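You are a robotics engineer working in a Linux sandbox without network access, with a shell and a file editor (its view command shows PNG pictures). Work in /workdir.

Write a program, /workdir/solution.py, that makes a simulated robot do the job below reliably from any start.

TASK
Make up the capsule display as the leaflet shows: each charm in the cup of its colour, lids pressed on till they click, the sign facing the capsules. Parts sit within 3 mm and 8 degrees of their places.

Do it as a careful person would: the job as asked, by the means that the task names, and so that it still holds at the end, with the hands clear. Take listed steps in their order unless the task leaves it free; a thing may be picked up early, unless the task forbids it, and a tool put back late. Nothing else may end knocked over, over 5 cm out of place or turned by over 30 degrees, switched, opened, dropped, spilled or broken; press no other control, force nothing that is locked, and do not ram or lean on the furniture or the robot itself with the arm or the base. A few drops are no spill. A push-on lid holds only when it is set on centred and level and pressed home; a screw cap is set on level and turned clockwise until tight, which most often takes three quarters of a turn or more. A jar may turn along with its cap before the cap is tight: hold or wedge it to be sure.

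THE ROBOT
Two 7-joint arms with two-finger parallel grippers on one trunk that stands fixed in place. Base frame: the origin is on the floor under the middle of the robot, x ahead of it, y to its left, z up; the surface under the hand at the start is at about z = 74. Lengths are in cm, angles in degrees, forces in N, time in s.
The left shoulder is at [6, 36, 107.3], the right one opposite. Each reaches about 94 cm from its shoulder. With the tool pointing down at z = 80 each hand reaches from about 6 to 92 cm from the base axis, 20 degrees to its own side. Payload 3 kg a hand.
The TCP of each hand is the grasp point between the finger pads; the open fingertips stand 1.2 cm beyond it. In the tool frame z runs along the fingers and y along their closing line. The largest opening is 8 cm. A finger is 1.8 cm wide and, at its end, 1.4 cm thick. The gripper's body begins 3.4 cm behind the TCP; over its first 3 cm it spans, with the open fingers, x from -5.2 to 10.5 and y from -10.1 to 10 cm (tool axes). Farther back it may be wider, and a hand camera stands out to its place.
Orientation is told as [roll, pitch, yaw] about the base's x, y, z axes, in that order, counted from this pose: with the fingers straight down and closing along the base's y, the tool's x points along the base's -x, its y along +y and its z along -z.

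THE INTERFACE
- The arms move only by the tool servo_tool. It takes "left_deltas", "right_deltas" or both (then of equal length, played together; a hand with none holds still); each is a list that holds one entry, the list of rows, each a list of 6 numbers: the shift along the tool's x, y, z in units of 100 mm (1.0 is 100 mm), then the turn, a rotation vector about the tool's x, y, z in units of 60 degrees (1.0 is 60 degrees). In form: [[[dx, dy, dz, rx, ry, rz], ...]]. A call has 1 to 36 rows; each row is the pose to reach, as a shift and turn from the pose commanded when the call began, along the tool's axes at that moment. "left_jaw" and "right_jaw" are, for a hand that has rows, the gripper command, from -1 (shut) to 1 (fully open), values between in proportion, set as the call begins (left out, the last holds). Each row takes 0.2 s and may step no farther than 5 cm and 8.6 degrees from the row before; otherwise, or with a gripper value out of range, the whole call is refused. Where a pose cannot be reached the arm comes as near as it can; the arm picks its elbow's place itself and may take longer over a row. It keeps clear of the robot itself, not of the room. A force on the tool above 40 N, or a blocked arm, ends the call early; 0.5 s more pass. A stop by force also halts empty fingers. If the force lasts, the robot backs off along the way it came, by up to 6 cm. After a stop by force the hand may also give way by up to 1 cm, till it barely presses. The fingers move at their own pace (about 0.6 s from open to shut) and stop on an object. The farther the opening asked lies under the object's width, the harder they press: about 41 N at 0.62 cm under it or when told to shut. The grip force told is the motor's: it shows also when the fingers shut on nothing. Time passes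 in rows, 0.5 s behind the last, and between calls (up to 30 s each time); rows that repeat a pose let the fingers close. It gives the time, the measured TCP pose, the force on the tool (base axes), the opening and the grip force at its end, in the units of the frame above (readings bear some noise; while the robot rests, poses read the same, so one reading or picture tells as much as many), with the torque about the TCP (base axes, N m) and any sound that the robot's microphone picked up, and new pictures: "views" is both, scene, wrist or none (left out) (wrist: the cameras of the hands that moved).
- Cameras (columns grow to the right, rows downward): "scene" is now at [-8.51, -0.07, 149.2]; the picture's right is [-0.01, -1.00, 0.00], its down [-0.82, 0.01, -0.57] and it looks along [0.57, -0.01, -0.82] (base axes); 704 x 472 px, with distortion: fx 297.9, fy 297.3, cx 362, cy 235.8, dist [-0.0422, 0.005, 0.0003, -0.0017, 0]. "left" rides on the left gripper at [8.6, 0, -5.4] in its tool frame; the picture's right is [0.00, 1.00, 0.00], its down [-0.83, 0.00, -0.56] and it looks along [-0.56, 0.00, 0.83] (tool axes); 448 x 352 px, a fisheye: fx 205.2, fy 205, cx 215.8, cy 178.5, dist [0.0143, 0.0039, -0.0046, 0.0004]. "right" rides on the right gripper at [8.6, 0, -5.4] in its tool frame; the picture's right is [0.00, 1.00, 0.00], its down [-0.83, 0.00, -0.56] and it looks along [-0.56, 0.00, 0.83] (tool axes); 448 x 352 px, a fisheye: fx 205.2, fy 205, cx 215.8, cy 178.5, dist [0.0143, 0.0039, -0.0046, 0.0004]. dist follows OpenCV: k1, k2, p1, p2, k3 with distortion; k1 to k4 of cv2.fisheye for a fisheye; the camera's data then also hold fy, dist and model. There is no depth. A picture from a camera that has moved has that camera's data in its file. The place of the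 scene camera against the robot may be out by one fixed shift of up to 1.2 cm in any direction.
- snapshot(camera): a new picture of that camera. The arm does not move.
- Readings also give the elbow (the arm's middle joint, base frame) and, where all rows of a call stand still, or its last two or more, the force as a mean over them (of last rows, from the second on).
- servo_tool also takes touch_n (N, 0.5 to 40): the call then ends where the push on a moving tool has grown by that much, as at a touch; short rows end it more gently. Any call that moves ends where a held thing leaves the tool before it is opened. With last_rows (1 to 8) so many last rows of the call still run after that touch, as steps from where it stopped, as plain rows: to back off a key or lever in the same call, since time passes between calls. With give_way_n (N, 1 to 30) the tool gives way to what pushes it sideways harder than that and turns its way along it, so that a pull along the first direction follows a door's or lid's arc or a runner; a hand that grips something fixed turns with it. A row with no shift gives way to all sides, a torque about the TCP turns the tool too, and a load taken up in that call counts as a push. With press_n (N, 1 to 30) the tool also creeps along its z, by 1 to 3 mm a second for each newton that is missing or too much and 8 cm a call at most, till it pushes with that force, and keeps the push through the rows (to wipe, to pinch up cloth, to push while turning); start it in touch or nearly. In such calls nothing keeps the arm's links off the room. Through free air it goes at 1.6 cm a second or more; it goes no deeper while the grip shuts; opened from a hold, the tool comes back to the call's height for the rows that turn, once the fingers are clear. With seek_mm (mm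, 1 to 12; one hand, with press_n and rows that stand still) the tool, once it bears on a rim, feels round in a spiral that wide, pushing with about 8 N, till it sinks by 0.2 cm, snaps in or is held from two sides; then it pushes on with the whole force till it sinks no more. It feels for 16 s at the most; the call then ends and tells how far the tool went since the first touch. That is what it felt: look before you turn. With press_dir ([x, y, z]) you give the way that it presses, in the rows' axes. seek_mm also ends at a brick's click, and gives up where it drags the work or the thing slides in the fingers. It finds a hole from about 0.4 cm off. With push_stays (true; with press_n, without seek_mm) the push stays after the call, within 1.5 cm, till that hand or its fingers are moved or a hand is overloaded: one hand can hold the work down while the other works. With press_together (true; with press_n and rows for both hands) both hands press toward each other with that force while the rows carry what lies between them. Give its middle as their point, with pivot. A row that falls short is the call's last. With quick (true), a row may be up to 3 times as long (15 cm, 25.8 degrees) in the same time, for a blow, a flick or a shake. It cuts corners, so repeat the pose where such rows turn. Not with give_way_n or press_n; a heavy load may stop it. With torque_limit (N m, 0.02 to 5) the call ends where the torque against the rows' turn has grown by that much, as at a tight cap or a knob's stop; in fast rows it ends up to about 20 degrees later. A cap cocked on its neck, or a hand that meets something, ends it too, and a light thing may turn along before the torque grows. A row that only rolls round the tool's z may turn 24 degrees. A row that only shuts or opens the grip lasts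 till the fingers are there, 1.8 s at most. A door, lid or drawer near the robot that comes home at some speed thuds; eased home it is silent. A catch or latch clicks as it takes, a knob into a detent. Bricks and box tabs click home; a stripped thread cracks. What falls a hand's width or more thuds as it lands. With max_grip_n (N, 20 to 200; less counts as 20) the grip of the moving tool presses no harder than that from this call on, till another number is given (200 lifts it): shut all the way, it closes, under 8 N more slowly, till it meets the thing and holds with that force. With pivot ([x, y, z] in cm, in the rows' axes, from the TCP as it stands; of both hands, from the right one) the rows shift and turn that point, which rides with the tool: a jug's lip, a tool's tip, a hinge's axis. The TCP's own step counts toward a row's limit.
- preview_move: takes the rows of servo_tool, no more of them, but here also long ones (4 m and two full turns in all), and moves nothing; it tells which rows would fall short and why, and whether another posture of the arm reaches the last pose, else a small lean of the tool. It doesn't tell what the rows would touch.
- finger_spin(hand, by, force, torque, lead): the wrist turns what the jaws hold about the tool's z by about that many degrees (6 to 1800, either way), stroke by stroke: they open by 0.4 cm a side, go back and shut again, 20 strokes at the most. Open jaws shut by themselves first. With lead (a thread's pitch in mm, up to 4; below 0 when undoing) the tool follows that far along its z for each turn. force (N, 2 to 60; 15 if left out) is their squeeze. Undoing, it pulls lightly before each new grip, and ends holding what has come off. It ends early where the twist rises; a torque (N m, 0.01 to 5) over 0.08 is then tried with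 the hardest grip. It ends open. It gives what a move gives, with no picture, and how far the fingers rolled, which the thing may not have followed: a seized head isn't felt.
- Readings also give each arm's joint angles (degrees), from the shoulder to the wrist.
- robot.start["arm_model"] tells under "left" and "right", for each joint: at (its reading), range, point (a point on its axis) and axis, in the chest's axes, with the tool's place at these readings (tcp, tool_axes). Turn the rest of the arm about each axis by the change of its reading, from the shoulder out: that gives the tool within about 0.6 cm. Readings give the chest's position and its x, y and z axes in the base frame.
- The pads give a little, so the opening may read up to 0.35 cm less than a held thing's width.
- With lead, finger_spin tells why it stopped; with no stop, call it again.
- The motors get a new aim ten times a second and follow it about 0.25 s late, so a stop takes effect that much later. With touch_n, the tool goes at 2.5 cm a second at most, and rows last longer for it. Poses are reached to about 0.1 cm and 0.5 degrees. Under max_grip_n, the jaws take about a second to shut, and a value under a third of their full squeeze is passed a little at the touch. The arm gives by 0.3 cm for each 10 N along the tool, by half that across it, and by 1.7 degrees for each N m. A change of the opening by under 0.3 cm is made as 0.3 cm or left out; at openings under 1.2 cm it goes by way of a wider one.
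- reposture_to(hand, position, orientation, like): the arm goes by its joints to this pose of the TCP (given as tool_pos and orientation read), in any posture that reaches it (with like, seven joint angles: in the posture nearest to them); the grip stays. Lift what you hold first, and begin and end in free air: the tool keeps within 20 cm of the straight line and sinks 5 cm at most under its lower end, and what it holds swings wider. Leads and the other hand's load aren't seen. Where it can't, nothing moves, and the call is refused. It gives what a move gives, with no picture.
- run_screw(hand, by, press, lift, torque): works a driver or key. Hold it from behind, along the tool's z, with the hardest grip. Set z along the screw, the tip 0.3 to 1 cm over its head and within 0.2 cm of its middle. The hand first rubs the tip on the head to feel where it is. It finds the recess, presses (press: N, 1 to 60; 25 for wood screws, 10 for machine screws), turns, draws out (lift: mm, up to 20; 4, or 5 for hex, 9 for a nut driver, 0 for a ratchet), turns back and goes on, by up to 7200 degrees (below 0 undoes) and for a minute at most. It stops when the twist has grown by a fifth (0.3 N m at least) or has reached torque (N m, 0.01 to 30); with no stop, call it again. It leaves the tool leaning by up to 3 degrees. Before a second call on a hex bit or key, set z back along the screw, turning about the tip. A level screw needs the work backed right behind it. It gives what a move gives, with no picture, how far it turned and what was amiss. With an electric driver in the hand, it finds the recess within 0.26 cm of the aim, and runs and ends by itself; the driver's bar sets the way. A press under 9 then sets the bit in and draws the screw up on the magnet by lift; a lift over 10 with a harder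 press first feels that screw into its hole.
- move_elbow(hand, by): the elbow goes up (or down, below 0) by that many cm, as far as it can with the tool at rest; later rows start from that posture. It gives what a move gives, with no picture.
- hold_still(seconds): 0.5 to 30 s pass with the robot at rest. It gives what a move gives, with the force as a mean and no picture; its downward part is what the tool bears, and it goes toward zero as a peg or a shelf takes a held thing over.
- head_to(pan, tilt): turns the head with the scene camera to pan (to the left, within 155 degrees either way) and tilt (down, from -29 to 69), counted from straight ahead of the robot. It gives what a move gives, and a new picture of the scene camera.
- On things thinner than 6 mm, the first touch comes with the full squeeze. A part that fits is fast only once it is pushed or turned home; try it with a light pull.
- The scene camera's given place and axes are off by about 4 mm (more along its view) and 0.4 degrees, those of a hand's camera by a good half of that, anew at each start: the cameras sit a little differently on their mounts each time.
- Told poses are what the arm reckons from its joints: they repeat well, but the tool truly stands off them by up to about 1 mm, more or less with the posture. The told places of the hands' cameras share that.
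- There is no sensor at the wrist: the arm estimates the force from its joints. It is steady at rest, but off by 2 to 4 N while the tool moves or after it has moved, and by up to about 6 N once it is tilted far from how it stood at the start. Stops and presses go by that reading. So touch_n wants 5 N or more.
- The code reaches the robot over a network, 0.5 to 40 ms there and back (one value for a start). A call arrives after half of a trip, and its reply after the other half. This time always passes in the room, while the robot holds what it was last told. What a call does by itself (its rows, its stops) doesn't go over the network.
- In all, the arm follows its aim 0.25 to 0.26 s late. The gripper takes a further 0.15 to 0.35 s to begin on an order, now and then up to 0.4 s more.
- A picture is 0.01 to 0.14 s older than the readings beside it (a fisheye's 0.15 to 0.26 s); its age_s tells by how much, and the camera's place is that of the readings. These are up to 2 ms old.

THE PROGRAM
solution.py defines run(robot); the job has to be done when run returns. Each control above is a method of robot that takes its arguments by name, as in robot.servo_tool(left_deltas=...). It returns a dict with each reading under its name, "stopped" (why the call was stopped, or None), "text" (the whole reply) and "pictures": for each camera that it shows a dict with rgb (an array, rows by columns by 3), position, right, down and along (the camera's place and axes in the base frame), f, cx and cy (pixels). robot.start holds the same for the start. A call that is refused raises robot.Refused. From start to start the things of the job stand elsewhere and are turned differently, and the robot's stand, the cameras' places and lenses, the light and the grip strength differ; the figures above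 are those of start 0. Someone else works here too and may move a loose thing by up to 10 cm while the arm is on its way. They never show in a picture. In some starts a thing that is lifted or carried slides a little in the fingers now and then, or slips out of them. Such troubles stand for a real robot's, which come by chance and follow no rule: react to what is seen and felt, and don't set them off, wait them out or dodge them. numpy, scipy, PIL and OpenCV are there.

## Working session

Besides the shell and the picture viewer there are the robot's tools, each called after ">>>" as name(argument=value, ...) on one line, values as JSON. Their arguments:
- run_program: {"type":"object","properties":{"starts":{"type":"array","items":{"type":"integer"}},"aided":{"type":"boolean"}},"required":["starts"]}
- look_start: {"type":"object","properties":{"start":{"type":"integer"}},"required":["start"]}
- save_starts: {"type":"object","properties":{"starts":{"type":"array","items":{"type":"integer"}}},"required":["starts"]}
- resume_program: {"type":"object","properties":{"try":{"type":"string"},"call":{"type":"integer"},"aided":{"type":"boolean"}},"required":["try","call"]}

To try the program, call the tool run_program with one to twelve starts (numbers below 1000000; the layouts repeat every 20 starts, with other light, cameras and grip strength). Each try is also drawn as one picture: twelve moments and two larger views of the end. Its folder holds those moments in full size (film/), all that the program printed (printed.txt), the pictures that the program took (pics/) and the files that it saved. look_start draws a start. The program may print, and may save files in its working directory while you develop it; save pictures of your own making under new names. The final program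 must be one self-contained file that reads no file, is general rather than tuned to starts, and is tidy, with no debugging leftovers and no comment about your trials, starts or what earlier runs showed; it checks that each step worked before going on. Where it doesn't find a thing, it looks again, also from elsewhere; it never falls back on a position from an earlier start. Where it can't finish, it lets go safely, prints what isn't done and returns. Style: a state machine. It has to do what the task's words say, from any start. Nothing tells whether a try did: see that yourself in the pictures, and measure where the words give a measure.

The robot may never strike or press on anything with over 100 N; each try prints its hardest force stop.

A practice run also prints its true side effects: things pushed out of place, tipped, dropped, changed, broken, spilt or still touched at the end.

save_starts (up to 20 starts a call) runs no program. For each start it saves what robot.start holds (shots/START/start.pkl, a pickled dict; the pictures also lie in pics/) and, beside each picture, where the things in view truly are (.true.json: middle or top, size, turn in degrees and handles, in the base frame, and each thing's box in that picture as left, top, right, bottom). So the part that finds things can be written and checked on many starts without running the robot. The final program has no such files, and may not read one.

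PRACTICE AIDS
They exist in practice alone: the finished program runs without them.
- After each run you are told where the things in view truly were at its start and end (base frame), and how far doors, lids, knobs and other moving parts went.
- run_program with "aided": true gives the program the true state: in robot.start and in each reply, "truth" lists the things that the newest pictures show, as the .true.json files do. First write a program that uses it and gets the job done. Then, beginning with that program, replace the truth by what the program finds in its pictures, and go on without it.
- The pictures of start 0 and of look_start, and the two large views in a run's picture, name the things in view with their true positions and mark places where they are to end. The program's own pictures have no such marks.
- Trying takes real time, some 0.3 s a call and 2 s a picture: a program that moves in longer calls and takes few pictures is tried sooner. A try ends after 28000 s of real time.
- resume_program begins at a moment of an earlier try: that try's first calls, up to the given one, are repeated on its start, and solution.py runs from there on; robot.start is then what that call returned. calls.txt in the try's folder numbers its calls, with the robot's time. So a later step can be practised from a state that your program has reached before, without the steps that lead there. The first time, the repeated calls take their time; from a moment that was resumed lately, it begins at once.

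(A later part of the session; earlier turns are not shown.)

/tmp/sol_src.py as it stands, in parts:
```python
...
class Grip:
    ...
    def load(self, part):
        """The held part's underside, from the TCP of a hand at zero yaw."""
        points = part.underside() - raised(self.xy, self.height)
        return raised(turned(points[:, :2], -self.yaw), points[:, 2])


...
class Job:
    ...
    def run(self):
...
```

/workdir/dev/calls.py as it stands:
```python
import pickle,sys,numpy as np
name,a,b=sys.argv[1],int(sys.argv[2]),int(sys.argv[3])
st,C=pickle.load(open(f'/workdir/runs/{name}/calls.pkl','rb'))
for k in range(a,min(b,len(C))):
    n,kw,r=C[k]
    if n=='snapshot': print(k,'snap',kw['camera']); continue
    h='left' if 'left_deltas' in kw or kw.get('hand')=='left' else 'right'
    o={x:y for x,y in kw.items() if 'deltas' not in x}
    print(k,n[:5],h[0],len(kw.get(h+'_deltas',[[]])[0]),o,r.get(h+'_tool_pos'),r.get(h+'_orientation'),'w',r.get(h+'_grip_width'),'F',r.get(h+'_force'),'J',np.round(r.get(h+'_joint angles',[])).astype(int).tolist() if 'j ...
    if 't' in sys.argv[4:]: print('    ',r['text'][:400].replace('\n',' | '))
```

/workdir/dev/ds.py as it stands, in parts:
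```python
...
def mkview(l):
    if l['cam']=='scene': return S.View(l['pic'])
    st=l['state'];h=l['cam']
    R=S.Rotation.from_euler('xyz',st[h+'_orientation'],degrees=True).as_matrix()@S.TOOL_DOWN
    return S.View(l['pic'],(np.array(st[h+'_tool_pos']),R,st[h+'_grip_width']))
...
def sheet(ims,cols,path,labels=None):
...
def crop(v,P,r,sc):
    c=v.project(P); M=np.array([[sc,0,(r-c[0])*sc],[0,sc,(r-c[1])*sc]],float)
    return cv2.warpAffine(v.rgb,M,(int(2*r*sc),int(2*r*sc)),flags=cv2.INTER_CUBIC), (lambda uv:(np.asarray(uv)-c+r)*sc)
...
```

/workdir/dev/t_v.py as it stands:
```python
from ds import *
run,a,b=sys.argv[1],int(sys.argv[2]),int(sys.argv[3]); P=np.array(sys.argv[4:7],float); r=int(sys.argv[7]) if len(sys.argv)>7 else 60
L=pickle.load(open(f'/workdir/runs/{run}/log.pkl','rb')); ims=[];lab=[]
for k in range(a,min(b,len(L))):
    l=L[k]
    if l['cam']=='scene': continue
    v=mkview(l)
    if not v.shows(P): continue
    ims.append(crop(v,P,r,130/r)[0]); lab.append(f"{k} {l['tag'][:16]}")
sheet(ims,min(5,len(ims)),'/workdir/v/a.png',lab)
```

View /workdir/v/a.png

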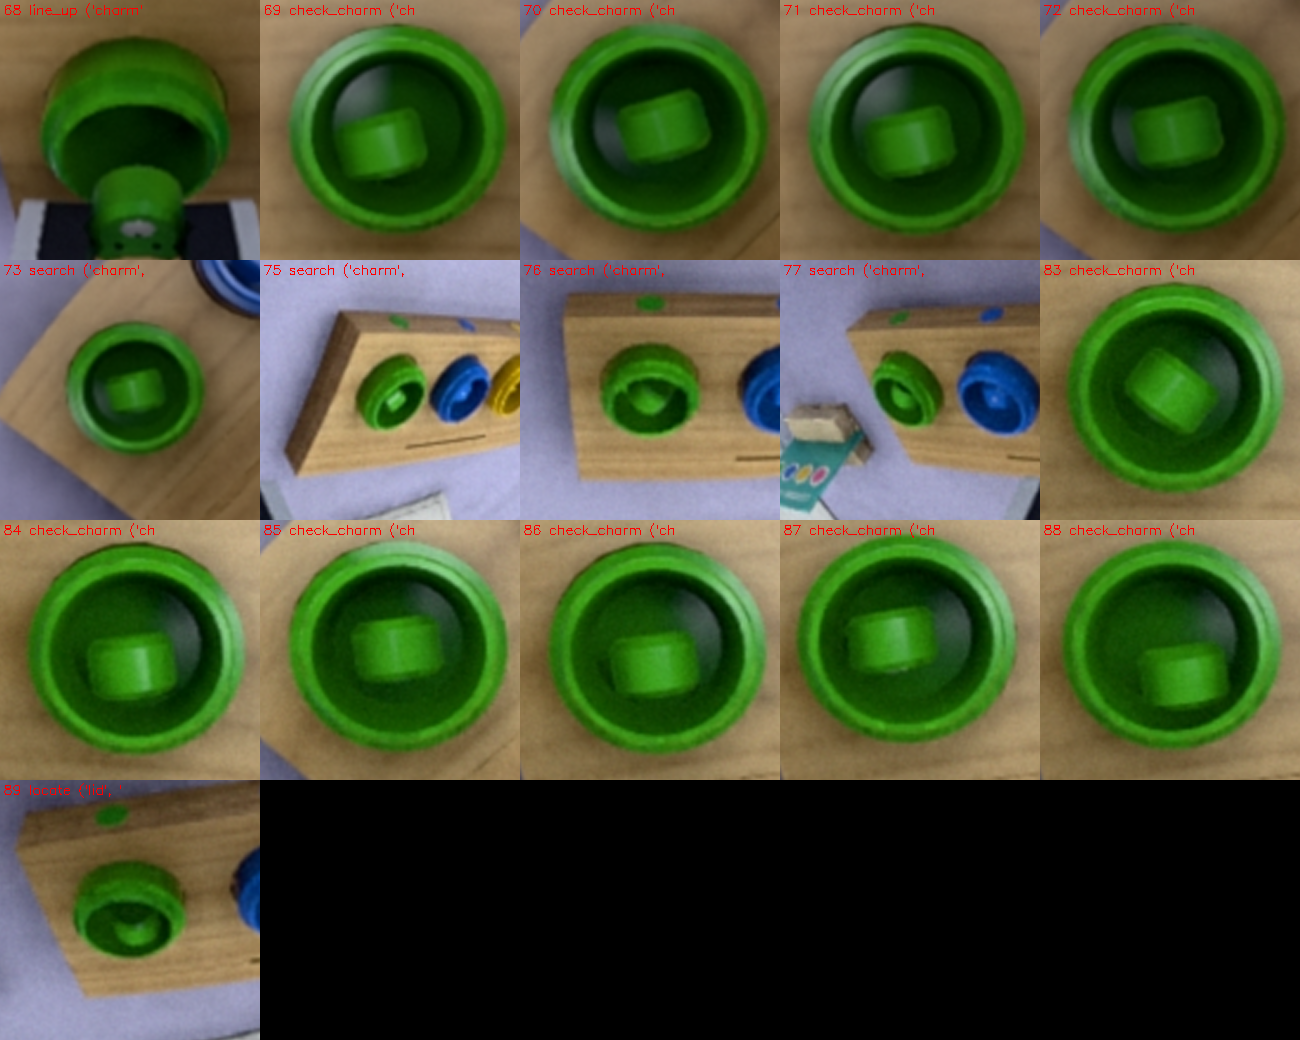

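```bash
cd /workdir/dev && cat > t_v2.py <<'E'
from ds import *
ims=[];lab=[]
for f in sorted(glob.glob('/workdir/runs/037*/log.pkl')):
    L=pickle.load(open(f,'rb')); run=f.split('/')[-2]
    for k,l in enumerate(L):
        if l['tag'].startswith('line_up') and "'charm', 'green'" in l['tag'] or (run.endswith('50204') and k in (62,67)):
            v=mkview(l); pos,R,w=v.tool
            ims.append(crop(v,pos+R@(0,0,1.0),48,2.6)[0]); lab.append(f"{run[9:]} {k}")
sheet(ims,5,'/workdir/v/a.png',lab)
E
python t_v2.py; cat ../src/d3_shapes.py; grep -n -A22 "def measure_charm" ../src/*.py | cut -d- -f3- | head -60
```

```text
def heart_outline():
    t = -np.linspace(0, 2 * np.pi, 400)
    y = 13 * np.cos(t) - 5 * np.cos(2 * t) - 2 * np.cos(3 * t) - np.cos(4 * t)
    curve = 0.077 * np.c_[16 * np.sin(t) ** 3, y + 1.3]
    run = np.r_[0, np.cumsum(np.linalg.norm(np.diff(curve, axis=0), axis=1))]
    return curve[np.searchsorted(run, np.linspace(0.25, run[-1] - 0.25, 56))]


def bear_outline():
    angle = np.arange(0, 360, 6.0)
    return heading(angle) * (0.98 + 0.42 * np.exp(-((np.abs(angle - 90) - 42) / 12.0) ** 2))[:, None]


def star_outline():
    return polygon(heading(90 + 36.0 * np.arange(10)) * np.tile([1.25, 0.58], 5)[:, None], 0.12)


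def dice_outline():
    return polygon(np.vstack([turned([(0.85, -0.57), (0.85, 0.57)], 90 * k) for k in range(4)]), 0.12)


BEVELLED = [(0.92, 0.0), (1.0, 0.12), (1.0, 1.18), (0.92, 1.3)]
CHARMS = {
    "pink": Solid(stacked(heart_outline(), BEVELLED), "pink"),
    "yellow": Solid(stacked(star_outline(), BEVELLED), "yellow"),
    "blue": Solid(stacked(dice_outline(), [(0.72, 0.0), (1.0, 0.28), (1.0, 1.42), (0.72, 1.7)]), "blue"),
    "green": Solid(stacked(bear_outline(), BEVELLED), "green"),
}
FACE_LINES = {   # what shows of each charm's face through a lid
    "pink": [(0.92 * heart_outline(), "pink")],
    "yellow": [(0.92 * star_outline(), "yellow")],
    "blue": [(rectangle((0.57, 0.57), 0.08), "azure"), (circle(0.13, 24), "pip")],
    "green": [(0.88 * bear_outline(), "green"), (circle(1.0, 24) * (0.36, 0.28) - (0.0, 0.33), "pink"),
              *((circle(0.09, 12) + (x, 0.28), "pink") for x in (-0.42, 0.42))],
}
FACES = {colour: Solid(solid.rings[1:-1], None, [(raised(line, solid.top), mix) for line, mix in FACE_LINES[colour]])
         for colour, solid in CHARMS.items()}
CUP_PROFILE = [(1.8, 0.0), (2.14, 0.4), (2.33, 1.1), (2.36, 2.1), (2.12, 2.62), (2.05, 2.7)]
CUPS = {colour: Solid(stacked(circle(1.0, 60), CUP_PROFILE), colour) for colour in COLOURS}
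LID_PROFILE = [(2.35, 0.0), (2.38, 0.7), (2.2, 1.4), (1.85, 2.1), (1.0, 2.52), (0.3, 2.6)]
LID = Solid(stacked(circle(1.0, 60), LID_PROFILE), "pale")
LID_RING = Solid(stacked(circle(1.0, 60), LID_PROFILE), None, [(raised(circle(2.33, 60), 0.6), "clear")])
SIGN_EDGE = polygon([(4.9, 1.8), (4.9, SIGN_H), (-4.9, SIGN_H), (-4.9, 1.8)], 0.25)[:-38]   # all but its hidden foot
SIGN = Solid([np.insert(SIGN_EDGE, 1, y, axis=1) for y in (SIGN_HALF[1], -SIGN_HALF[1])], "teal")
MOUTH = Solid(stacked(circle(1.0, 60), CUP_PROFILE), None, [(raised(circle(1.81, 60), CUP_H - 0.1), "dark")])
NECKS = {colour: Solid(MOUTH.rings[1:-1], None, [(raised(circle(radius, 60), CUP_H - 0.1), mix)])
         for colour, radius, mix in zip(COLOURS, (2.05, 2.07, 2.05, 2.05), ("pink", "lemon", "blue", "green"))}
EYELETS = {"yellow": (5, 1.31), "blue": (4, 1.07)}   # charms that only their eyelet gives a front: sides, its place


def measure_charm(view, colour, xy, z):
    """A charm's pose, its y towards the eyelet, and the quality of the fit."""
    pose = best_pose(view, CHARMS[colour], standing(xy, z), np.arange(0, 360, 9.0), 0.6)
    pose, quality = fit([view], CHARMS[colour], pose, (0, 1, 5), (4, 2))
    if colour in EYELETS:
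        sides, place = EYELETS[colour]
        ring = raised((0, place) + 0.21 * heading(np.arange(0, 181, 15.0)), 0.7)
        poses = [pose + (0, 0, 0, 0, 0, 360.0 * k / sides) for k in range(sides)]
        gold = [-view.sample(view.tint, view.project(placed(ring, p)))[:, 1].mean() for p in poses]
        pose = poses[np.argmax(gold)]
    return pose, quality


def covered_charm(view, colour, seat):
    """The pose of a charm near its seat under a lid, through which only its lit face shows."""
    pose = best_pose(view, FACES[colour], seat, seat[5] + np.arange(-24, 25, 4.0), 0.6)
    clear = view.without_glare(raised(seat[:2] + circle(1.3, 16), CUP_TOP - 0.6))
    return fit([clear], FACES[colour], pose, (0, 1, 5), (3, 2, 2))[0]
../src/d3_shapes.py:53:def measure_charm(view, colour, xy, z):
    """A charm's pose, its y towards the eyelet, and the quality of the fit."""
    pose = best_pose(view, CHARMS[colour], standing(xy, z), np.arange(0, 360, 9.0), 0.6)
    pose, quality = fit([view], CHARMS[colour], pose, (0, 1, 5), (4, 2))
    if colour in EYELETS:
        sides, place = EYELETS[colour]
        ring = raised((0, place) + 0.21 * heading(np.arange(0, 181, 15.0)), 0.7)
        poses = [pose + (0, 0, 0, 0, 0, 360.0 * k / sides) for k in range(sides)]
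        gold = [-view.sample(view.tint, view.project(placed(ring, p)))[:, 1].mean() for p in poses]
        pose = poses[np.argmax(gold)]
    return pose, quality


def covered_charm(view, colour, seat):
    """The pose of a charm near its seat under a lid, through which only its lit face shows."""
    pose = best_pose(view, FACES[colour], seat, seat[5] + np.arange(-24, 25, 4.0), 0.6)
    clear = view.without_glare(raised(seat[:2] + circle(1.3, 16), CUP_TOP - 0.6))
    return fit([clear], FACES[colour], pose, (0, 1, 5), (3, 2, 2))[0]
```

View /workdir/v/a.png

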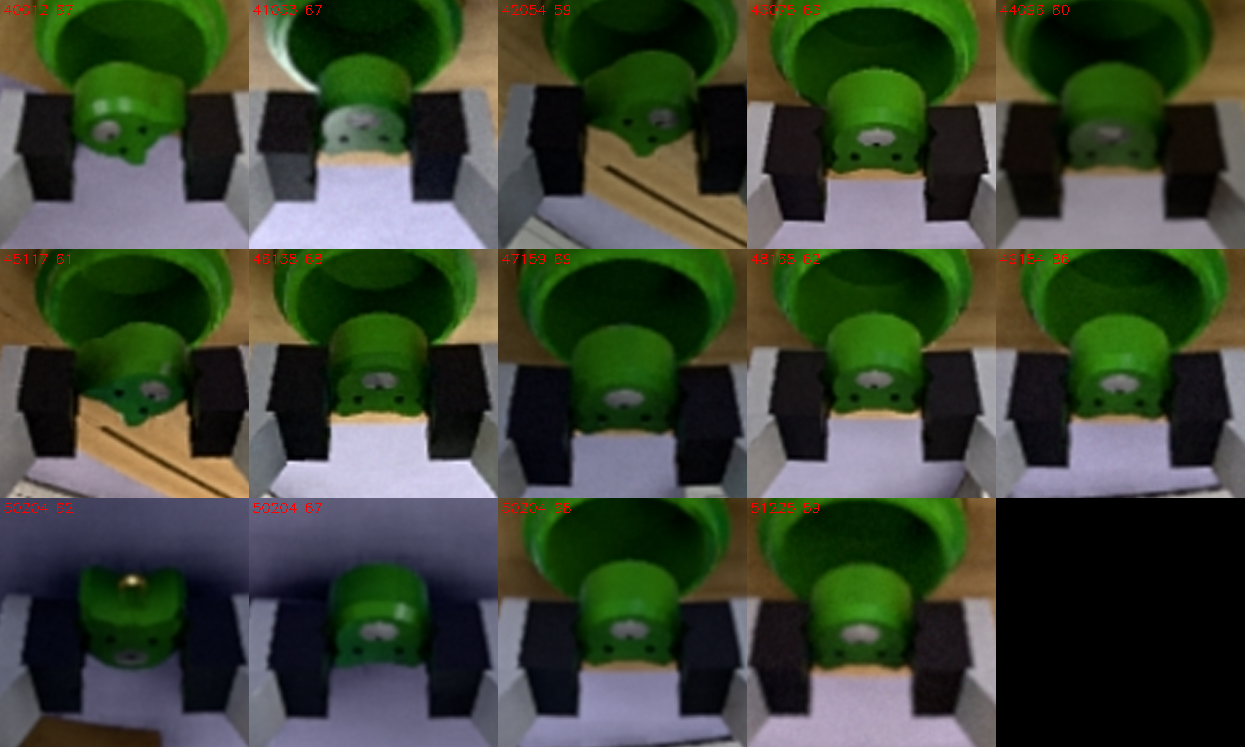

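```bash
cd /workdir/dev && ls; grep -l -i "resume\|replay" *.py; sed -n 245,256p ../runs/037_start50204/calls.txt; cat ../src/d2_fit.py ../src/c_view.py
```

```text
base.py
calls.py
cam.py
cov.pkl
cups.pkl
ds.py
e031.txt
e035.txt
e1.py
e2.py
e3.py
e4.py
e5.py
e_drag.py
e_drop.py
e_end.py
e_fault.py
e_flip.py
e_only.py
e_press.py
e_sign.py
e_slide.py
e_stuck.py
ed.py
ev.sh
final_035.py
final_tail.py
lint.py
main.py
meas.py
mk_cov.py
mont.py
mounts.pkl
pv.py
rec.py
rows.py
rp.py
score.py
show.py
sub.py
t_aim.py
t_blk.py
t_ch.py
t_ch2.py
t_cov.py
t_cov2.py
t_cov3.py
t_cov4.py
t_cramp.py
t_cup.py
t_cup2.py
t_cv.py
t_cv2.py
t_drag.py
t_emp.py
t_emp2.py
t_end.py
t_err.py
t_face.py
t_false.py
t_fl.py
t_hand.py
t_hov.py
t_in.py
t_lid.py
t_lie.py
t_lu.py
t_mv.py
t_neck.py
t_neck2.py
t_neck3.py
t_nud.py
t_off.py
t_pr.py
t_replay.py
t_ring.py
t_seq.py
t_sg.py
t_sg2.py
t_sg3.py
t_sg4.py
t_sg5.py
t_slip.py
t_spot.py
t_stray.py
t_thru.py
t_tight.py
t_tip.py
t_tmp.py
t_v.py
t_v2.py
t_w.py
e_press.py
rp.py
245 470.1 s servo_tool
246 471.4 s servo_tool
247 472.7 s servo_tool
248 474.6 s servo_tool
249 476.1 s servo_tool
250 479.1 s servo_tool
251 479.1 s snapshot
252 481.5 s servo_tool
253 483.4 s servo_tool
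254 487.1 s servo_tool
255 488.8 s servo_tool
256 491.2 s servo_tool


# ---------------------------------------------------------------------------- measuring things
# Mixes of red, green and blue that are high on a thing and low beside it.
MIXES = {"pink": (1.0, -1.0, 0.0), "yellow": (0.7, 0.3, -0.9), "blue": (-1.0, 0.1, 0.8), "green": (-0.4, 1.0, -0.6),
         "teal": (-1.0, 0.7, 0.3), "clear": (-1.2, 3.0, -1.6), "dark": (-0.4, -0.4, -0.2), "bright": (0.4, 0.4, 0.2),
         "pip": (1.0, 0.0, -1.15), "azure": (-1.0, 0.57, 0.67), "lemon": (-0.1, 0.8, -1.0)}


class Solid:
    """A thing's shape as a stack of rings, and lines marked on it, in its own axes."""

    def __init__(self, rings, colour, marks=()):
        rings = np.array([0 * rings[0] + rings[0].mean(0), *rings, 0 * rings[-1] + rings[-1].mean(0)])
        self.rings, self.colour, self.top = rings, colour, rings[..., 2].max()
        self.along = np.roll(rings, -1, 1) - rings
        self.middles = rings + self.along / 2
        self.normals = unit(np.cross(self.along[:-1] + self.along[1:], np.diff(self.middles, axis=0)))
        self.marks = [((np.roll(line, -1, 0) + line) / 2, np.roll(line, -1, 0) - line, mix) for line, mix in marks]

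    def edges(self, eye):
        """The lines seen from the eye: their points, directions, outward sides and colour mix."""
        lines = [(points, along, np.cross(along, (0, 0, 1.0)), mix) for points, along, mix in self.marks]
        if self.colour:
            facing = np.sum(self.normals * (eye - self.middles[:-1]), -1) > 0
            rim = facing[:-1] != facing[1:]
            outward = self.normals[:-1] + self.normals[1:]
            lines.append((self.middles[1:-1][rim], self.along[1:-1][rim], outward[rim], self.colour))
        return lines


def stacked(outline, profile):
    return [raised(np.asarray(outline) * scale, z) for scale, z in profile]


def polygon(corners, spacing):
    """Evenly spaced points round a polygon."""
    corners = np.asarray(corners, float)
    return np.vstack([np.linspace(a, b, max(1, round(np.linalg.norm(b - a) / spacing)), endpoint=False)
                      for a, b in zip(corners, np.roll(corners, -1, 0))])


def rectangle(half, spacing):
    return polygon(np.array(half) * [(1, -1), (1, 1), (-1, 1), (-1, -1)], spacing)


def well_place(colour):
    return np.array([(COLOURS.index(colour) - 1.5) * WELL_PITCH, WELL_Y])


def block_solid(empty_wells=COLOURS, slot=True):
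    marks = [(raised(well_place(colour) + circle(WELL_R, 40), BLOCK_H), "dark") for colour in empty_wells]
    marks += [(raised(rectangle(SLOT_HALF, 0.3) + (0, SLOT_Y), BLOCK_H), "dark")] * slot
    return Solid(stacked(rectangle(BLOCK_HALF, 0.5), [(1, 0), (1, BLOCK_H)]), "yellow", marks)


def placed(points, pose):
    """Points of a thing in the base frame; a pose is x, y, z, roll, pitch and yaw."""
    return points @ attitude(pose).T + pose[:3]


def attitude(pose):
    return Rotation.from_euler("xyz", pose[3:], degrees=True).as_matrix()


def standing(xy, z, yaw=0.0):
    return np.array([xy[0], xy[1], z, 0.0, 0.0, yaw])


def trace(view, solid, pose, reach):
    """Search across each line of the solid for its edge in the picture."""
    found, steps = [], np.arange(-reach - 1.0, reach + 1.01, 0.5)
    eye = (view.pos - pose[:3]) @ attitude(pose)
    for points, along, outward, mix in solid.edges(eye):
        pixels = view.project(placed(points, pose))
        across = unit(view.project(placed(points + 0.01 * along, pose)) - pixels)[:, ::-1] * (1, -1)
        across *= np.sign(np.sum(across * (view.project(placed(points + 0.01 * outward, pose)) - pixels), 1))[:, None]
        shown = view.shows(placed(points, pose))
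        if not shown.any():
            continue
        points, pixels, across = points[shown], pixels[shown], across[shown]
        levels = view.sample(view.mix(mix), pixels[:, None] + steps[:, None] * across[:, None])
        fall = -ndimage.gaussian_filter1d(levels, max(1.4, reach / 3), axis=1, order=1, mode="nearest")
        rows = np.arange(len(points))
        peak = 2 + np.argmax(fall[:, 2:-2] * (1 - 0.4 * (steps[2:-2] / reach) ** 2), 1)
        before, top, after = fall[rows, peak - 1], fall[rows, peak], fall[rows, peak + 1]
        bend = np.maximum(4 * top - 2 * before - 2 * after, 1e-6)
        offset = steps[peak] + 0.5 * np.clip((after - before) / bend, -1, 1)
        weight = np.clip(top / max(np.percentile(top, 75), 1.0), 0.0, 1.0)
        found.append(np.c_[points, across, np.sum(pixels * across, 1) + offset, weight, top])
    return np.vstack(found) if found else np.zeros((0, 8))


def fit(views, solid, pose, free=(0, 1), reaches=(12, 6, 3, 2), mount=None, damping=0.0):
    """Move a pose, and the camera's mount if given, till the solid's lines lie on the pictures' edges.

    Damping keeps a shift that the lines hardly bear on from drifting.
    Gives the pose and the share of the lines that then lie on a clear edge.
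    """
    pose, free = np.array(pose, float), list(free)

    def misses(values):
        pose[free] = values[:len(free)]
        if mount is not None:
            mount[:] = values[len(free):]
            for view in views:
                view.remount(mount)
        return np.concatenate([np.sum(view.project(placed(e[:, :3], pose)) * e[:, 3:5], 1) - e[:, 5]
                               for view, e in zip(views, edges)])

    def costs(values, scale):
        miss = misses(values) / scale
        pulls = [] if mount is None else 0.5 * values[len(free):] / MOUNT_SPREAD
        drift = damping * (values - start)[:2] / reach
        return np.r_[np.sign(miss) * np.sqrt(np.log1p(miss ** 2) * found[:, 6]), pulls, drift]

    for reach in reaches:
        edges = [trace(view, solid, pose, reach) for view in views]
        found = np.vstack(edges)
        if len(found) < 12:
            return pose, 0.0
        start = pose[free] if mount is None else np.r_[pose[free], mount]
        miss = misses(least_squares(costs, start, args=(max(0.6, reach / 4),), x_scale="jac", max_nfev=12, ftol=1e-4).x)
    return pose, float(np.mean((np.abs(miss) < 0.9) & (found[:, 7] > 0.8)))


def best_pose(view, solid, pose, yaws, span, gap=0.12):
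    """Of these yaws, and the places within span of the pose, the one where the solid's lines stand out most."""
    shifts = grid(*[np.linspace(-span, span, 2 * round(span / gap) + 1)] * 2, 0.0)
    best = -np.inf, pose
    for yaw in yaws:
        trial, score = np.r_[pose[:5], yaw], 0.0
        for points, _, outward, mix in solid.edges((view.pos - pose[:3]) @ attitude(trial)):
            step = gap * unit(outward * (1, 1, 0))
            inside, outside = (view.sample(view.mix(mix), view.project(placed(p, trial) + shifts[:, None]))
                               for p in (points - step, points + step))
            score = score + np.cbrt(inside - outside).mean(1)
        if score.max() > best[0]:
            best = score.max(), trial + np.r_[shifts[score.argmax()], 0, 0, 0]
    return best[1]


# ---------------------------------------------------------------------------- cameras
class View:
    """A picture together with the lens and the place of the camera that took it."""

    def __init__(self, picture, tool=None):
        self.rgb = picture["rgb"]
        self.soft = cv2.GaussianBlur(self.rgb.astype(np.float32), (0, 0), 0.7)
        self.size = np.array(self.rgb.shape[1::-1])
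        self.focal = np.array([picture["f"], picture.get("fy", picture["f"])], float)
        self.centre = np.array([picture["cx"], picture["cy"]], float)
        self.dist = np.array(picture.get("dist", np.zeros(5)), float)
        self.fisheye = picture.get("model") == "fisheye"
        self.tool = tool
        told = np.column_stack([picture["right"], picture["down"], picture["along"]])
        self.told = np.array(picture["position"], float), Rotation.from_matrix(told).as_matrix()
        self.pos, self.axes = self.told
        self.hidden = np.zeros(self.size[::-1], bool)
        if tool is not None:
            pos, axes, width = tool
            joints = [[(x, side * (width / 2 + y), z) for z, *ys in FINGER[k:k + 2] for y in ys for x in (-1.0, 1.0)]
                      for side in (1, -1) for k in range(len(FINGER) - 1)]
            self.hidden = self.without(pos + np.array(joints) @ axes.T).hidden

    def remount(self, error):
        """Apply the camera's mounting error: a shift and a turn in its own axes."""
        self.pos = self.told[0] + self.told[1] @ error[:3]
        self.axes = self.told[1] @ spin(error[3:])
        return self

    def project(self, points):
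        q = (np.asarray(points, float) - self.pos) @ self.axes
        x, y, z, k = q[..., 0], q[..., 1], q[..., 2], self.dist
        if self.fisheye:
            r = np.hypot(x, y) + 1e-9
            t = np.arctan2(r, z)
            scale = t * np.polyval([k[3], k[2], k[1], k[0], 1], np.minimum(t, 1.6) ** 2) / r
            return np.stack([x * scale, y * scale], -1) * self.focal + self.centre
        x, y = x / np.maximum(z, 1e-3), y / np.maximum(z, 1e-3)
        r2 = np.minimum(x * x + y * y, 4.0)
        scale = np.polyval([k[4], k[1], k[0], 1], r2)
        return np.stack([x * scale + 2 * k[2] * x * y + k[3] * (r2 + 2 * x * x),
                         y * scale + k[2] * (r2 + 2 * y * y) + 2 * k[3] * x * y], -1) * self.focal + self.centre

    def shows(self, points):
        """Whether the points fall into the picture, clear of the camera's own hand."""
        points = np.asarray(points, float)
        pixels, rays = self.project(points), points - self.pos
        ahead = rays @ self.axes[:, 2] / np.linalg.norm(rays, axis=-1)
        shown = np.all((pixels >= 3) & (pixels <= self.size - 4), -1) & (ahead > FIELD)
        cell = np.clip(np.rint(pixels).astype(int), 0, self.size - 1)
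        shown &= ~self.hidden[cell[..., 1], cell[..., 0]]
        return shown if self.tool is None else shown & (rays @ self.tool[1] @ BODY_SIGHT > 0)

    def without(self, solids):
        """The same view with the convex solids, each given by points on it, masked out."""
        mask = np.zeros(self.size[::-1], np.uint8)
        for points in solids:
            pixels = np.clip(self.project(points), -2000, 2000)
            cv2.fillConvexPoly(mask, cv2.convexHull(pixels.reshape(-1, 2).astype(np.int32)), 1)
        return self.masked(mask)

    def without_glare(self, points):
        """The same view with all masked out that is much whiter than most of these points."""
        pale = self.mix("pale")
        glare = pale > 1.3 * np.median(self.sample(pale, self.project(points)))
        return self.masked(cv2.morphologyEx(glare.astype(np.uint8), cv2.MORPH_OPEN, disc(4)))

    def masked(self, mask):
        view = copy.copy(self)
        view.hidden = self.hidden | (cv2.dilate(mask.astype(np.uint8), disc(3)) > 0)
        return view

    @cached_property
    def tint(self):
        """Each pixel's colour against the table's, as logarithms of red and blue over green."""
        logs = np.log(self.soft + 15.0)
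        tint = logs[..., ::2] - logs[..., 1:2]
        some = cv2.blur(tint, (5, 5))[::3, ::3][logs[::3, ::3, 1] > np.log(65.0)]
        some = some[(some[:, 0] > -0.08) & (some.sum(1) > 0.09) & (np.abs(some - LILAC).max(1) < 0.15)]
        table = np.median(some, 0) if len(some) > 200 else LILAC
        for _ in range(4):
            near = some[np.linalg.norm(some - table, axis=1) < 0.04]
            table = near.mean(0) if len(near) > 200 else table
        return (tint - table).astype(np.float32)

    def mix(self, name):
        return self.soft.min(-1) if name == "pale" else cv2.transform(self.soft, np.array([MIXES[name]]))

    def sample(self, image, pixels):
        pixels = np.asarray(pixels, np.float32)
        flat = pixels.reshape(-1, pixels.shape[-2], 2)
        values = cv2.remap(image, flat, None, cv2.INTER_LINEAR, borderMode=cv2.BORDER_REPLICATE)
        return values.reshape(pixels.shape[:-1] + image.shape[2:])
```

```bash
cd /workdir/dev && cat rp.py e_drop.py e_flip.py | head -150; cd ..; echo; grep -h "charm in" runs/*/debug.txt | awk '{print $NF}' | sort | uniq -c; grep -l "drop_charm" runs/*/debug.txt | wc -l; cat runs/*/debug.txt | grep -c "^-- drop_charm"; for f in runs/*/debug.txt; do awk -v f=$f '/^-- /{st=$3$4; p=$8} /charm in/ && ($NF!="upright" || $(NF-1)<0.5){print f, st, p, $(NF-1), $NF}' $f | head -2; done
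```

```text
from ds import *
import types
np.set_printoptions(precision=2,suppress=True,linewidth=200)
class Stop(BaseException): pass
class Replay:
    class Refused(Exception): pass
    def __init__(s,name,upto):
        s.start,s.calls=pickle.load(open(f'/workdir/runs/{name}/calls.pkl','rb'))
        s.pics={}
        for l in pickle.load(open(f'/workdir/runs/{name}/log.pkl','rb')): s.pics.setdefault(l['call']-1,{})[l['cam']]=l['pic']
        s.k=0; s.upto=upto
    def __getattr__(s,name):
        def call(**kw):
            if s.k>=s.upto: raise Stop()
            n,k,r=s.calls[s.k]
            if n!=name: print('DIVERGED at',s.k,n,name); raise Stop()
            r=dict(r,pictures=s.pics.get(s.k,{})); s.k+=1
            return r
        return call
def replay(name,upto,own=True,loud=False):
    "run the solution of that try (or the present src) up to a call; gives module, job"
    m=S
    if own:
        m=types.ModuleType('own'); sys.modules['own']=m
        exec(compile(open(f'/workdir/runs/{name}/solution.py').read(),'own','exec'),m.__dict__)
    m.DBG=(lambda *a:print(*a)) if loud else (lambda *a:None)
    r=Replay(name,upto); job=m.Job(r)
    try: job.run()
    except Stop: pass
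    return m,job


# ---- experiment: charm drops on the table
class Job(Job):
    def choose(self):
        T=_R.truth; rng=np.random.default_rng(1)
        names={'pink':'heart','yellow':'star','blue':'dice','green':'bear'}
        T0=_R.start['truth']
        for col in ('pink','green','yellow','blue'):
            t=[t for t in T0 if names[col] in t['name']]
            if not t: continue
            t=t[0]; P=truth_prisms(T0,t)
            if min(p.distance(np.array(t['centre'][:2])) for p in P)<4.3: DBG('skip',col); continue
            xy=np.array(t['centre'][:2]); self.use(None)
            self.use(min(self.arms,key=lambda a:a.strain(xy)+abs(a.span(xy)-50)/100)); arm=self.arm
            self.look_down(xy,CRUISE_Z)
            def tr():
                return [t for t in _R.truth if names[col] in t['name']][0]
            styles=[(1.9,0.8),(1.9,5.0),(2.15,0.8),(2.15,5.0),(1.9,0.35)]
            for k in range(N_TRIALS):
                t=tr()
                if t['tilt']>10: DBG('tumbled',t); break
                h,play=styles[k%len(styles)]
                pose=standing(t['centre'][:2],74,t['yaw'])
                if col=='pink': pose[:2]-=turned((0,-0.09),t['yaw'])
                if col=='yellow': pose[:2]-=turned((0,0.12),t['yaw'])
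                gs=sure_grips('charm',col)
                st=max(stances(arm,pose,gs,P),key=lambda s:s.room+s.merit-abs(s.yaw-arm.yaw)/200)
                g=st.grip; g.height=h+(0.3 if col=='blue' else 0); tcp=g.tcp(pose)
                if st.room<0.3: DBG('tight'); break
                if k==0: self.fly(tcp[:2],st.yaw,79.5,width=g.width+1.5)
                arm.go(raised(tcp[:2],79.5),tool_axes(st.yaw),width=g.width+1.5,hold=1)
                arm.go(tcp,step=1.5,hold=1)
                arm.stay(6,width=0.0,max_grip_n=20)
                w=arm.width
                drop=78.2-75.75+TIP-g.height   # fall as in a cup
                try: arm.go(raised(xy,tcp[2]+drop),step=1.0,hold=2)
                except Setback as e: DBG('slip',e); arm.stay(3,width=4); arm.look(); continue
                arm.look(); a=tr()
                arm.stay(5,width=g.width+play)
                arm.look(); b=tr()
                d=turned(np.array(b['centre'][:2])-a['centre'][:2],-arm.yaw)
                DBG('DROP',col,h,play,g.yaw,'w',w,'d(x,y)',d,'dyaw',wrap(b['yaw']-a['yaw']),'tilt',a['tilt'],b['tilt'],'z',a['centre'][2],b['centre'][2])
                arm.go(raised(xy,79.5))
            arm.shift((0,0,6))
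        return self.finish
N_TRIALS=15


# ---- experiment: turn parts over and back, with the truth for how they lie
NAMES={'pink':'heart','yellow':'star','blue':'dice','green':'bear'}
def examine(view,part,bench):
    w=NAMES[part.colour] if part.kind=='charm' else 'capsule '+part.kind
    t=min([t for t in _R.truth if w in t['name']],key=lambda t:np.linalg.norm(t['centre'][:2]-part.xy))
    DBG('TRUE',t)
    if np.linalg.norm(t['centre'][:2]-part.xy)>4: return False
    part.xy=np.array(t['centre'][:2]); part.doubt=0.0; part.lie=LIE[0]
    plan=Plan(view,TABLE_Z+1.1)
    if part.kind=='charm' and t['tilt'] in (0,180) or part.colour=='blue': part.yaw=measure_charm(view,part.colour,part.xy,74)[0][5]
    elif part.kind!='lid':
        b=min(plan.blobs(plan.having(part.colour,0.24),1.0),key=lambda b:np.linalg.norm(plan.xy[b].mean(0)-part.xy)); part.yaw=plan.box(b)[3]; DBG('blob',plan.box(b))
    return True
LIE=['inverted']
class Job(Job):
    todo=None
    def choose(self):
        if self.todo is None:
            self.todo=list(TODO[round(self.robot.start['left_tool_pos'][0])%2])
        if not self.todo: return self.finish
        step,LIE[0]=self.todo.pop(0)
        if step!=self.step: self.last_seen=None
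        self.step=step
        if self.arm and self.arm.twisted: self.use(None)
        return self.locate
    def plan(self):
        if LIE[0]=='look':
            self.look_down(self.part.xy,TABLE_Z+6.5,floor=TABLE_Z+6.5); return self.choose
        return super().plan()
    def set_down(self):
        super().set_down(); return self.choose
C,L,B,D,H,Y=('cup','pink'),('lid','pink'),('charm','green'),('charm','blue'),('charm','pink'),('cup','yellow')
TODO=[[(C,'inverted'),(C,'inverted'),(C,'tipped'),(C,'tipped'),(C,'look'),(L,'inverted'),(L,'inverted'),(L,'look'),(H,'tipped'),(H,'tipped'),(H,'look')],
      [(L,'inverted'),(L,'inverted'),(L,'look'),(B,'inverted'),(B,'tipped'),(B,'tipped'),(B,'look'),(D,'tipped'),(D,'tipped'),(D,'look'),(Y,'inverted'),(Y,'tipped'),(Y,'look')]]

      1 0.09
      1 0.1
      1 0.32
      1 0.45
      1 0.53
      2 0.55
      1 0.6
      2 0.62
      2 0.65
      1 0.66
      1 0.67
      2 0.7
      3 0.72
      2 0.73
      5 0.77
      6 0.78
      7 0.8
      2 0.81
      2 0.82
      2 0.83
      1 0.84
      1 0.86
      3 0.87
      1 0.88
      1 0.89
      1 0.9
      1 0.91
      2 0.94
      3 0.96
      1 0.97
      4 0.98
      7 1.0
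     11 inverted
      1 tipped
    482 upright
74
264
runs/012_start1/debug.txt ('charm','pink') 26 np.float64(-0.9826579891395113)) 0.8
runs/012_start1/debug.txt ('charm','green') 32 np.float64(-2.304512053988333)) 0.77
runs/012_start13/debug.txt ('charm','pink') 26 np.float64(-0.2395376149486026)) 0.77
runs/012_start13/debug.txt ('charm','pink') 27 np.float64(0.8785949435280145)) 0.72
runs/012_start2/debug.txt ('charm','pink') 31 np.float64(-8.979467531181456)) 0.78
runs/012_start2/debug.txt ('charm','pink') 32 np.float64(0.7002103923252889)) 0.78
runs/012_start5/debug.txt ('charm','pink') 26 np.float64(0.3368347164628176)) 0.81
runs/012_start5/debug.txt ('charm','pink') 27 np.float64(0.9222631264320285)) 0.84
runs/014_start0/debug.txt ('charm','pink') 43 np.float64(-0.039983290490908985)) 0.66
runs/014_start0/debug.txt ('charm','pink') 44 np.float64(-0.6014274452858785)) 0.77
runs/014_start2/debug.txt ('charm','pink') 38 np.float64(0.16818057784016105)) 0.73
runs/014_start2/debug.txt ('charm','yellow') 44 np.float64(2.178840198405851)) 0.81
runs/014_start7/debug.txt ('charm','pink') 37 np.float64(-0.2690342081085646)) 0.78
runs/014_start7/debug.txt ('charm','pink') 38 np.float64(0.14670121440138928)) 0.78
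runs/016_start0/debug.txt ('charm','pink') 42 np.float64(-1.8564690359389147)) 0.72
runs/016_start0/debug.txt ('charm','pink') 43 np.float64(0.6528527948318015)) 0.77
runs/016_start3/debug.txt ('charm','pink') 62 np.float64(-0.9028345277444032)) 0.8
runs/016_start3/debug.txt ('charm','yellow') 68 np.float64(-0.2606375499611886)) 0.83
runs/016_start7/debug.txt ('charm','pink') 42 np.float64(0.5513376361976157)) 0.8
runs/016_start7/debug.txt ('charm','pink') 43 np.float64(-0.5511666060478433)) 0.8
runs/017_start1/debug.txt ('charm','pink') 55 np.float64(-100.97756550613235)) 0.45
runs/017_start3/debug.txt ('charm','pink') 86 np.float64(80.55548261556203)) 0.89
runs/017_start3/debug.txt ('charm','pink') 87 np.float64(29.809839259088506)) 1.0
runs/017_start9/debug.txt ('charm','pink') 93 np.float64(-0.9200683932991751)) 0.86
runs/017_start9/debug.txt ('charm','yellow') 102 np.float64(23.214673764086022)) 0.09
runs/018_start18/debug.txt ('charm','blue') 76 0.98 tipped
runs/037_start49184/debug.txt ('charm','yellow') 45 0.3 upright
runs/037_start49184/debug.txt ('charm','yellow') 56 0.34 upright
runs/037_start50204/debug.txt ('charm','green') 69 0.57 inverted
runs/037_start50204/debug.txt ('charm','green') 70 0.5 inverted
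```

```bash
cd /workdir && grep -n -A90 "locate ('charm', 'yellow')" runs/037_start49184/debug.txt | awk '/locate \(.charm., .blue/{exit} {print}' | cut -c1-200 | head -50; cd dev; python t_v.py 037_start49184 44 60 47.8 4.4 77 55; python t_v.py 018_start18 74 80 66.8 -15.6 77 55 2>&1 | tail -1; cp ../v/a.png ../v/b.png;  python t_v.py 037_start49184 44 60 47.8 4.4 77 55
```

```text
106:-- locate ('charm', 'yellow') call 137 pic 40 t 265.2
107-    measure charm [ 58.27 -12.58  74.     0.     0.   225.12] upright
108--- plan ('charm', 'yellow') call 139 pic 41 t 268.8
109-    move upright right Grip(yaw=144, xy=array([-0.07, -0.1 ]), height=1.9, width=2.26, force=20.0, penalty=0.0, pitch=0.0, play=1.5) 9.12 1.65 54.02 2.0 None
110--- approach ('charm', 'yellow') call 139 pic 41 t 268.8
111-    measure charm [ 58.36 -12.63  74.     0.     0.   224.57] upright
112-    still there [ 0.07 -0.03  0.    0.    0.    0.  ] 0.94
113--- take ('charm', 'yellow') call 144 pic 43 t 283.5
114-    gripped [-0.08 -0.04  0.02] 2.18 17.2
115--- carry ('charm', 'yellow') call 149 pic 44 t 292.7
116-    carried 80.9 2.18
117--- line_up ('charm', 'yellow') call 150 pic 44 t 298.1
118-    block [ 0.14 -0.07  0.    0.    0.   -0.12] 0.94
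119--- drop_charm ('charm', 'yellow') call 152 pic 45 t 299.0
120-    down [-0.06  0.01  1.75] False [0.1, -0.1, 1.4]
121--- check_charm ('charm', 'yellow') call 157 pic 45 t 306.4
122-    block [-0.03 -0.02  0.    0.    0.    0.03] 1.0
123-    charm in [-0.03  0.12] [ 0.22 -0.22] 18.3 0.3 upright
124-    SETBACK 1 search
125--- search ('charm', 'yellow') call 159 pic 46 t 309.4
126--- check ('charm', 'yellow') call 181 pic 56 t 358.4
127--- check_charm ('charm', 'yellow') call 181 pic 56 t 358.4
128-    block [-0.02  0.02  0.    0.    0.   -0.04] 1.0
129-    charm in [-0.   0.1] [ 0.21 -0.16] 18.45 0.34 upright
130--- nudge_charm ('charm', 'yellow') call 183 pic 57 t 363.0
131-    nudge -45.0 1 1.29 [0.5, 0.4, 0.1]
132--- check_charm ('charm', 'yellow') call 187 pic 57 t 373.1
133-    block [ 0.01  0.    0.    0.    0.   -0.04] 1.0
134-    charm in [-0.05  0.07] [-0.21 -0.17] -18.92 0.99 upright
135--- nudge_charm ('charm', 'yellow') call 189 pic 58 t 375.3
136-    nudge -45.0 -1 0.07 [0.9, 0.1, 2.9]
137--- check_charm ('charm', 'yellow') call 193 pic 58 t 385.6
138-    block [ 0.   -0.06  0.    0.    0.   -0.04] 1.0
139-    charm in [-0.05  0.08] [-0.02  0.06] 0.23 0.96 upright
140--- choose ('charm', 'yellow') call 195 pic 59 t 387.8
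```

View /workdir/v/a.png

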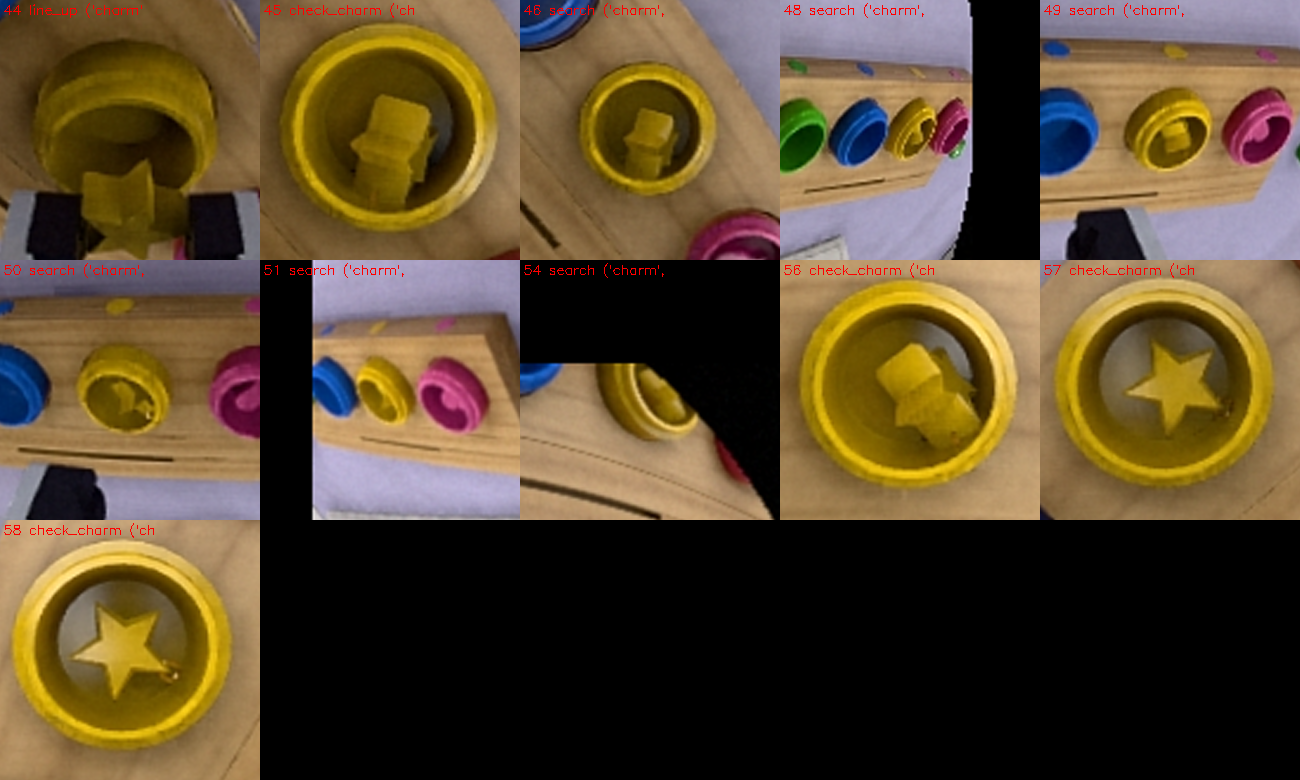

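```bash
cd /workdir && cat > solution.py <<'E'
import numpy as np
def run(robot):
    s=robot.start
    h=min(('left','right'),key=lambda h:s[h+'_tool_pos'][2])
    def tr(tag):
        r=robot.snapshot(camera=h)
        p=np.array(s[h+'_tool_pos'])
        for t in r['truth']:
            if 'charm' in t['name'] and np.linalg.norm(np.array(t['centre'][:2])-p[:2])<3: print(tag,t)
    print(s[h+'_tool_pos'],s[h+'_orientation'],s[h+'_grip_width'])
    tr('before')
    w=s[h+'_grip_width']+0.45
    robot.servo_tool(**{h+'_deltas':[[[0]*6]*5],h+'_jaw':w/4-1})
    robot.servo_tool(**{h+'_deltas':[[[0,0,-0.1*k,0,0,0] for k in (1,2,3,4)]]})
    robot.servo_tool(**{h+'_deltas':[[[-0.38*k,0,0,0,0,0] for k in (1,2)]],h+'_jaw':1})
    tr('after')
E
python dev/calls.py 037_start49184 151 158 | cut -c1-200
```

```text
151 servo r 2 {} [47.59, 4.35, 80.75] [0.2, 0.0, 53.9] w 2.18 F [1.7, -0.7, 0.7] J   
152 servo r 4 {'touch_n': 6.0} [47.68, 4.32, 80.33] [0.2, 0.0, 53.9] w 2.18 F [0.8, -0.5, 0.2] J   
153 servo r 4 {'touch_n': 6.0} [47.69, 4.42, 79.89] [0.2, 0.0, 53.9] w 2.18 F [1.1, -1.5, 1.7] J   
154 servo r 4 {'touch_n': 6.0} [47.59, 4.38, 79.43] [0.2, 0.0, 53.9] w 2.18 F [0.1, -0.1, 1.4] J   
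155 servo r 5 {'right_jaw': -0.3424999999999999} [47.59, 4.37, 79.44] [0.2, 0.0, 53.9] w 2.68 F [0.1, -0.1, 1.5] J   
156 servo r 5 {} [47.59, 4.34, 83.45] [0.2, 0.0, 53.9] w 2.68 F [2.1, -0.9, -0.8] J   
157 servo r 8 {'right_jaw': 1.0} [52.24, 10.42, 82.99] [0.2, 0.0, 53.9] w 7.96 F [0.1, -1.5, 0.9] J   
```

>>> resume_program(try="037_start50204", call=247, aided=true)

```text
start 50204: the program ran to its end; ended at 477 s after 5 calls; force stops 0; side effects: none; picture: runs/038_start50204/film.png
truly, at the start (base frame, cm): capsule display block middle [49.5, 1.0, 75.2], turned -90.0 degrees; capsule cup middle [36.1, 25.3, 75.3], turned -170.0 degrees; heart charm middle [46.9, 18.5, 74.6], turned 83.0 degrees; capsule cup middle [32.1, 15.8, 75.3], turned -152.0 degrees; star charm middle [58.4, -12.7, 74.6], turned -135.0 degrees; capsule cup middle [35.2, 34.7, 75.3], turned -86.0 degrees; dice charm middle [51.9, -16.5, 74.8], turned -151.0 degrees; capsule cup middle [46.2, 28.8, 75.3], turned -139.0 degrees; bear charm middle [52.6, 21.2, 74.6], turned 14.0 degrees; capsule sign middle [54.6, -24.4, 78.8], turned -85.0 degrees; capsule lid middle [33.5, -6.0, 75.3], turned -14.0 degrees; capsule lid middle [34.8, -18.5, 75.3], turned -158.0 degrees; capsule lid middle [35.2, -28.6, 75.3], turned -113.0 degrees; capsule lid middle [55.4, -34.9, 75.3], turned -174.0 degrees; sign rest middle [54.6, -24.4, 75.1], turned -85.0 degrees; bead loop middle [89.9, 24.5, 104.1], turned -86.0 degrees
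truly, at the end (base frame, cm): capsule display block middle [49.5, 1.0, 75.2], turned -90.0 degrees; capsule cup middle [47.8, 11.1, 76.7], turned -170.0 degrees; heart charm middle [47.8, 11.1, 76.4], turned -90.0 degrees; capsule cup middle [47.8, 4.4, 76.7], turned -152.0 degrees; star charm middle [47.9, 4.3, 76.4], turned -90.0 degrees; capsule cup middle [47.8, -2.3, 76.7], turned -83.0 degrees; dice charm middle [47.7, -2.4, 76.6], turned -90.0 degrees; capsule cup middle [47.8, -9.2, 76.7], turned -135.0 degrees; bear charm middle [48.1, -9.6, 76.9], turned -77.0 degrees; capsule sign middle [54.6, -24.4, 78.8], turned -85.0 degrees; capsule lid middle [33.5, -6.0, 75.3], turned -14.0 degrees; capsule lid middle [34.8, -18.5, 75.3], turned -158.0 degrees; capsule lid middle [35.2, -28.6, 75.3], turned -113.0 degrees; capsule lid middle [55.4, -34.9, 75.3], turned -174.0 degrees; sign rest middle [54.6, -24.4, 75.1], turned -85.0 degrees; leaflet middle [76.4, -9.1, 87.3], turned -78.0 degrees
[47.78, -9.13, 79.44] [-0.1, 0.0, -0.1] 1.89
before {'name': 'bear charm', 'centre': [47.7, -9.1, 78.1], 'size': [2.0, 2.1, 1.3], 'yaw': -90.0, 'tilt': 3, 'foot_top_z': [77.4, 78.9]}
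after {'name': 'bear charm', 'centre': [48.1, -9.6, 76.9], 'size': [2.0, 2.1, 1.3], 'yaw': -77.0, 'tilt': 90, 'foot_top_z': [75.8, 77.9]}
```

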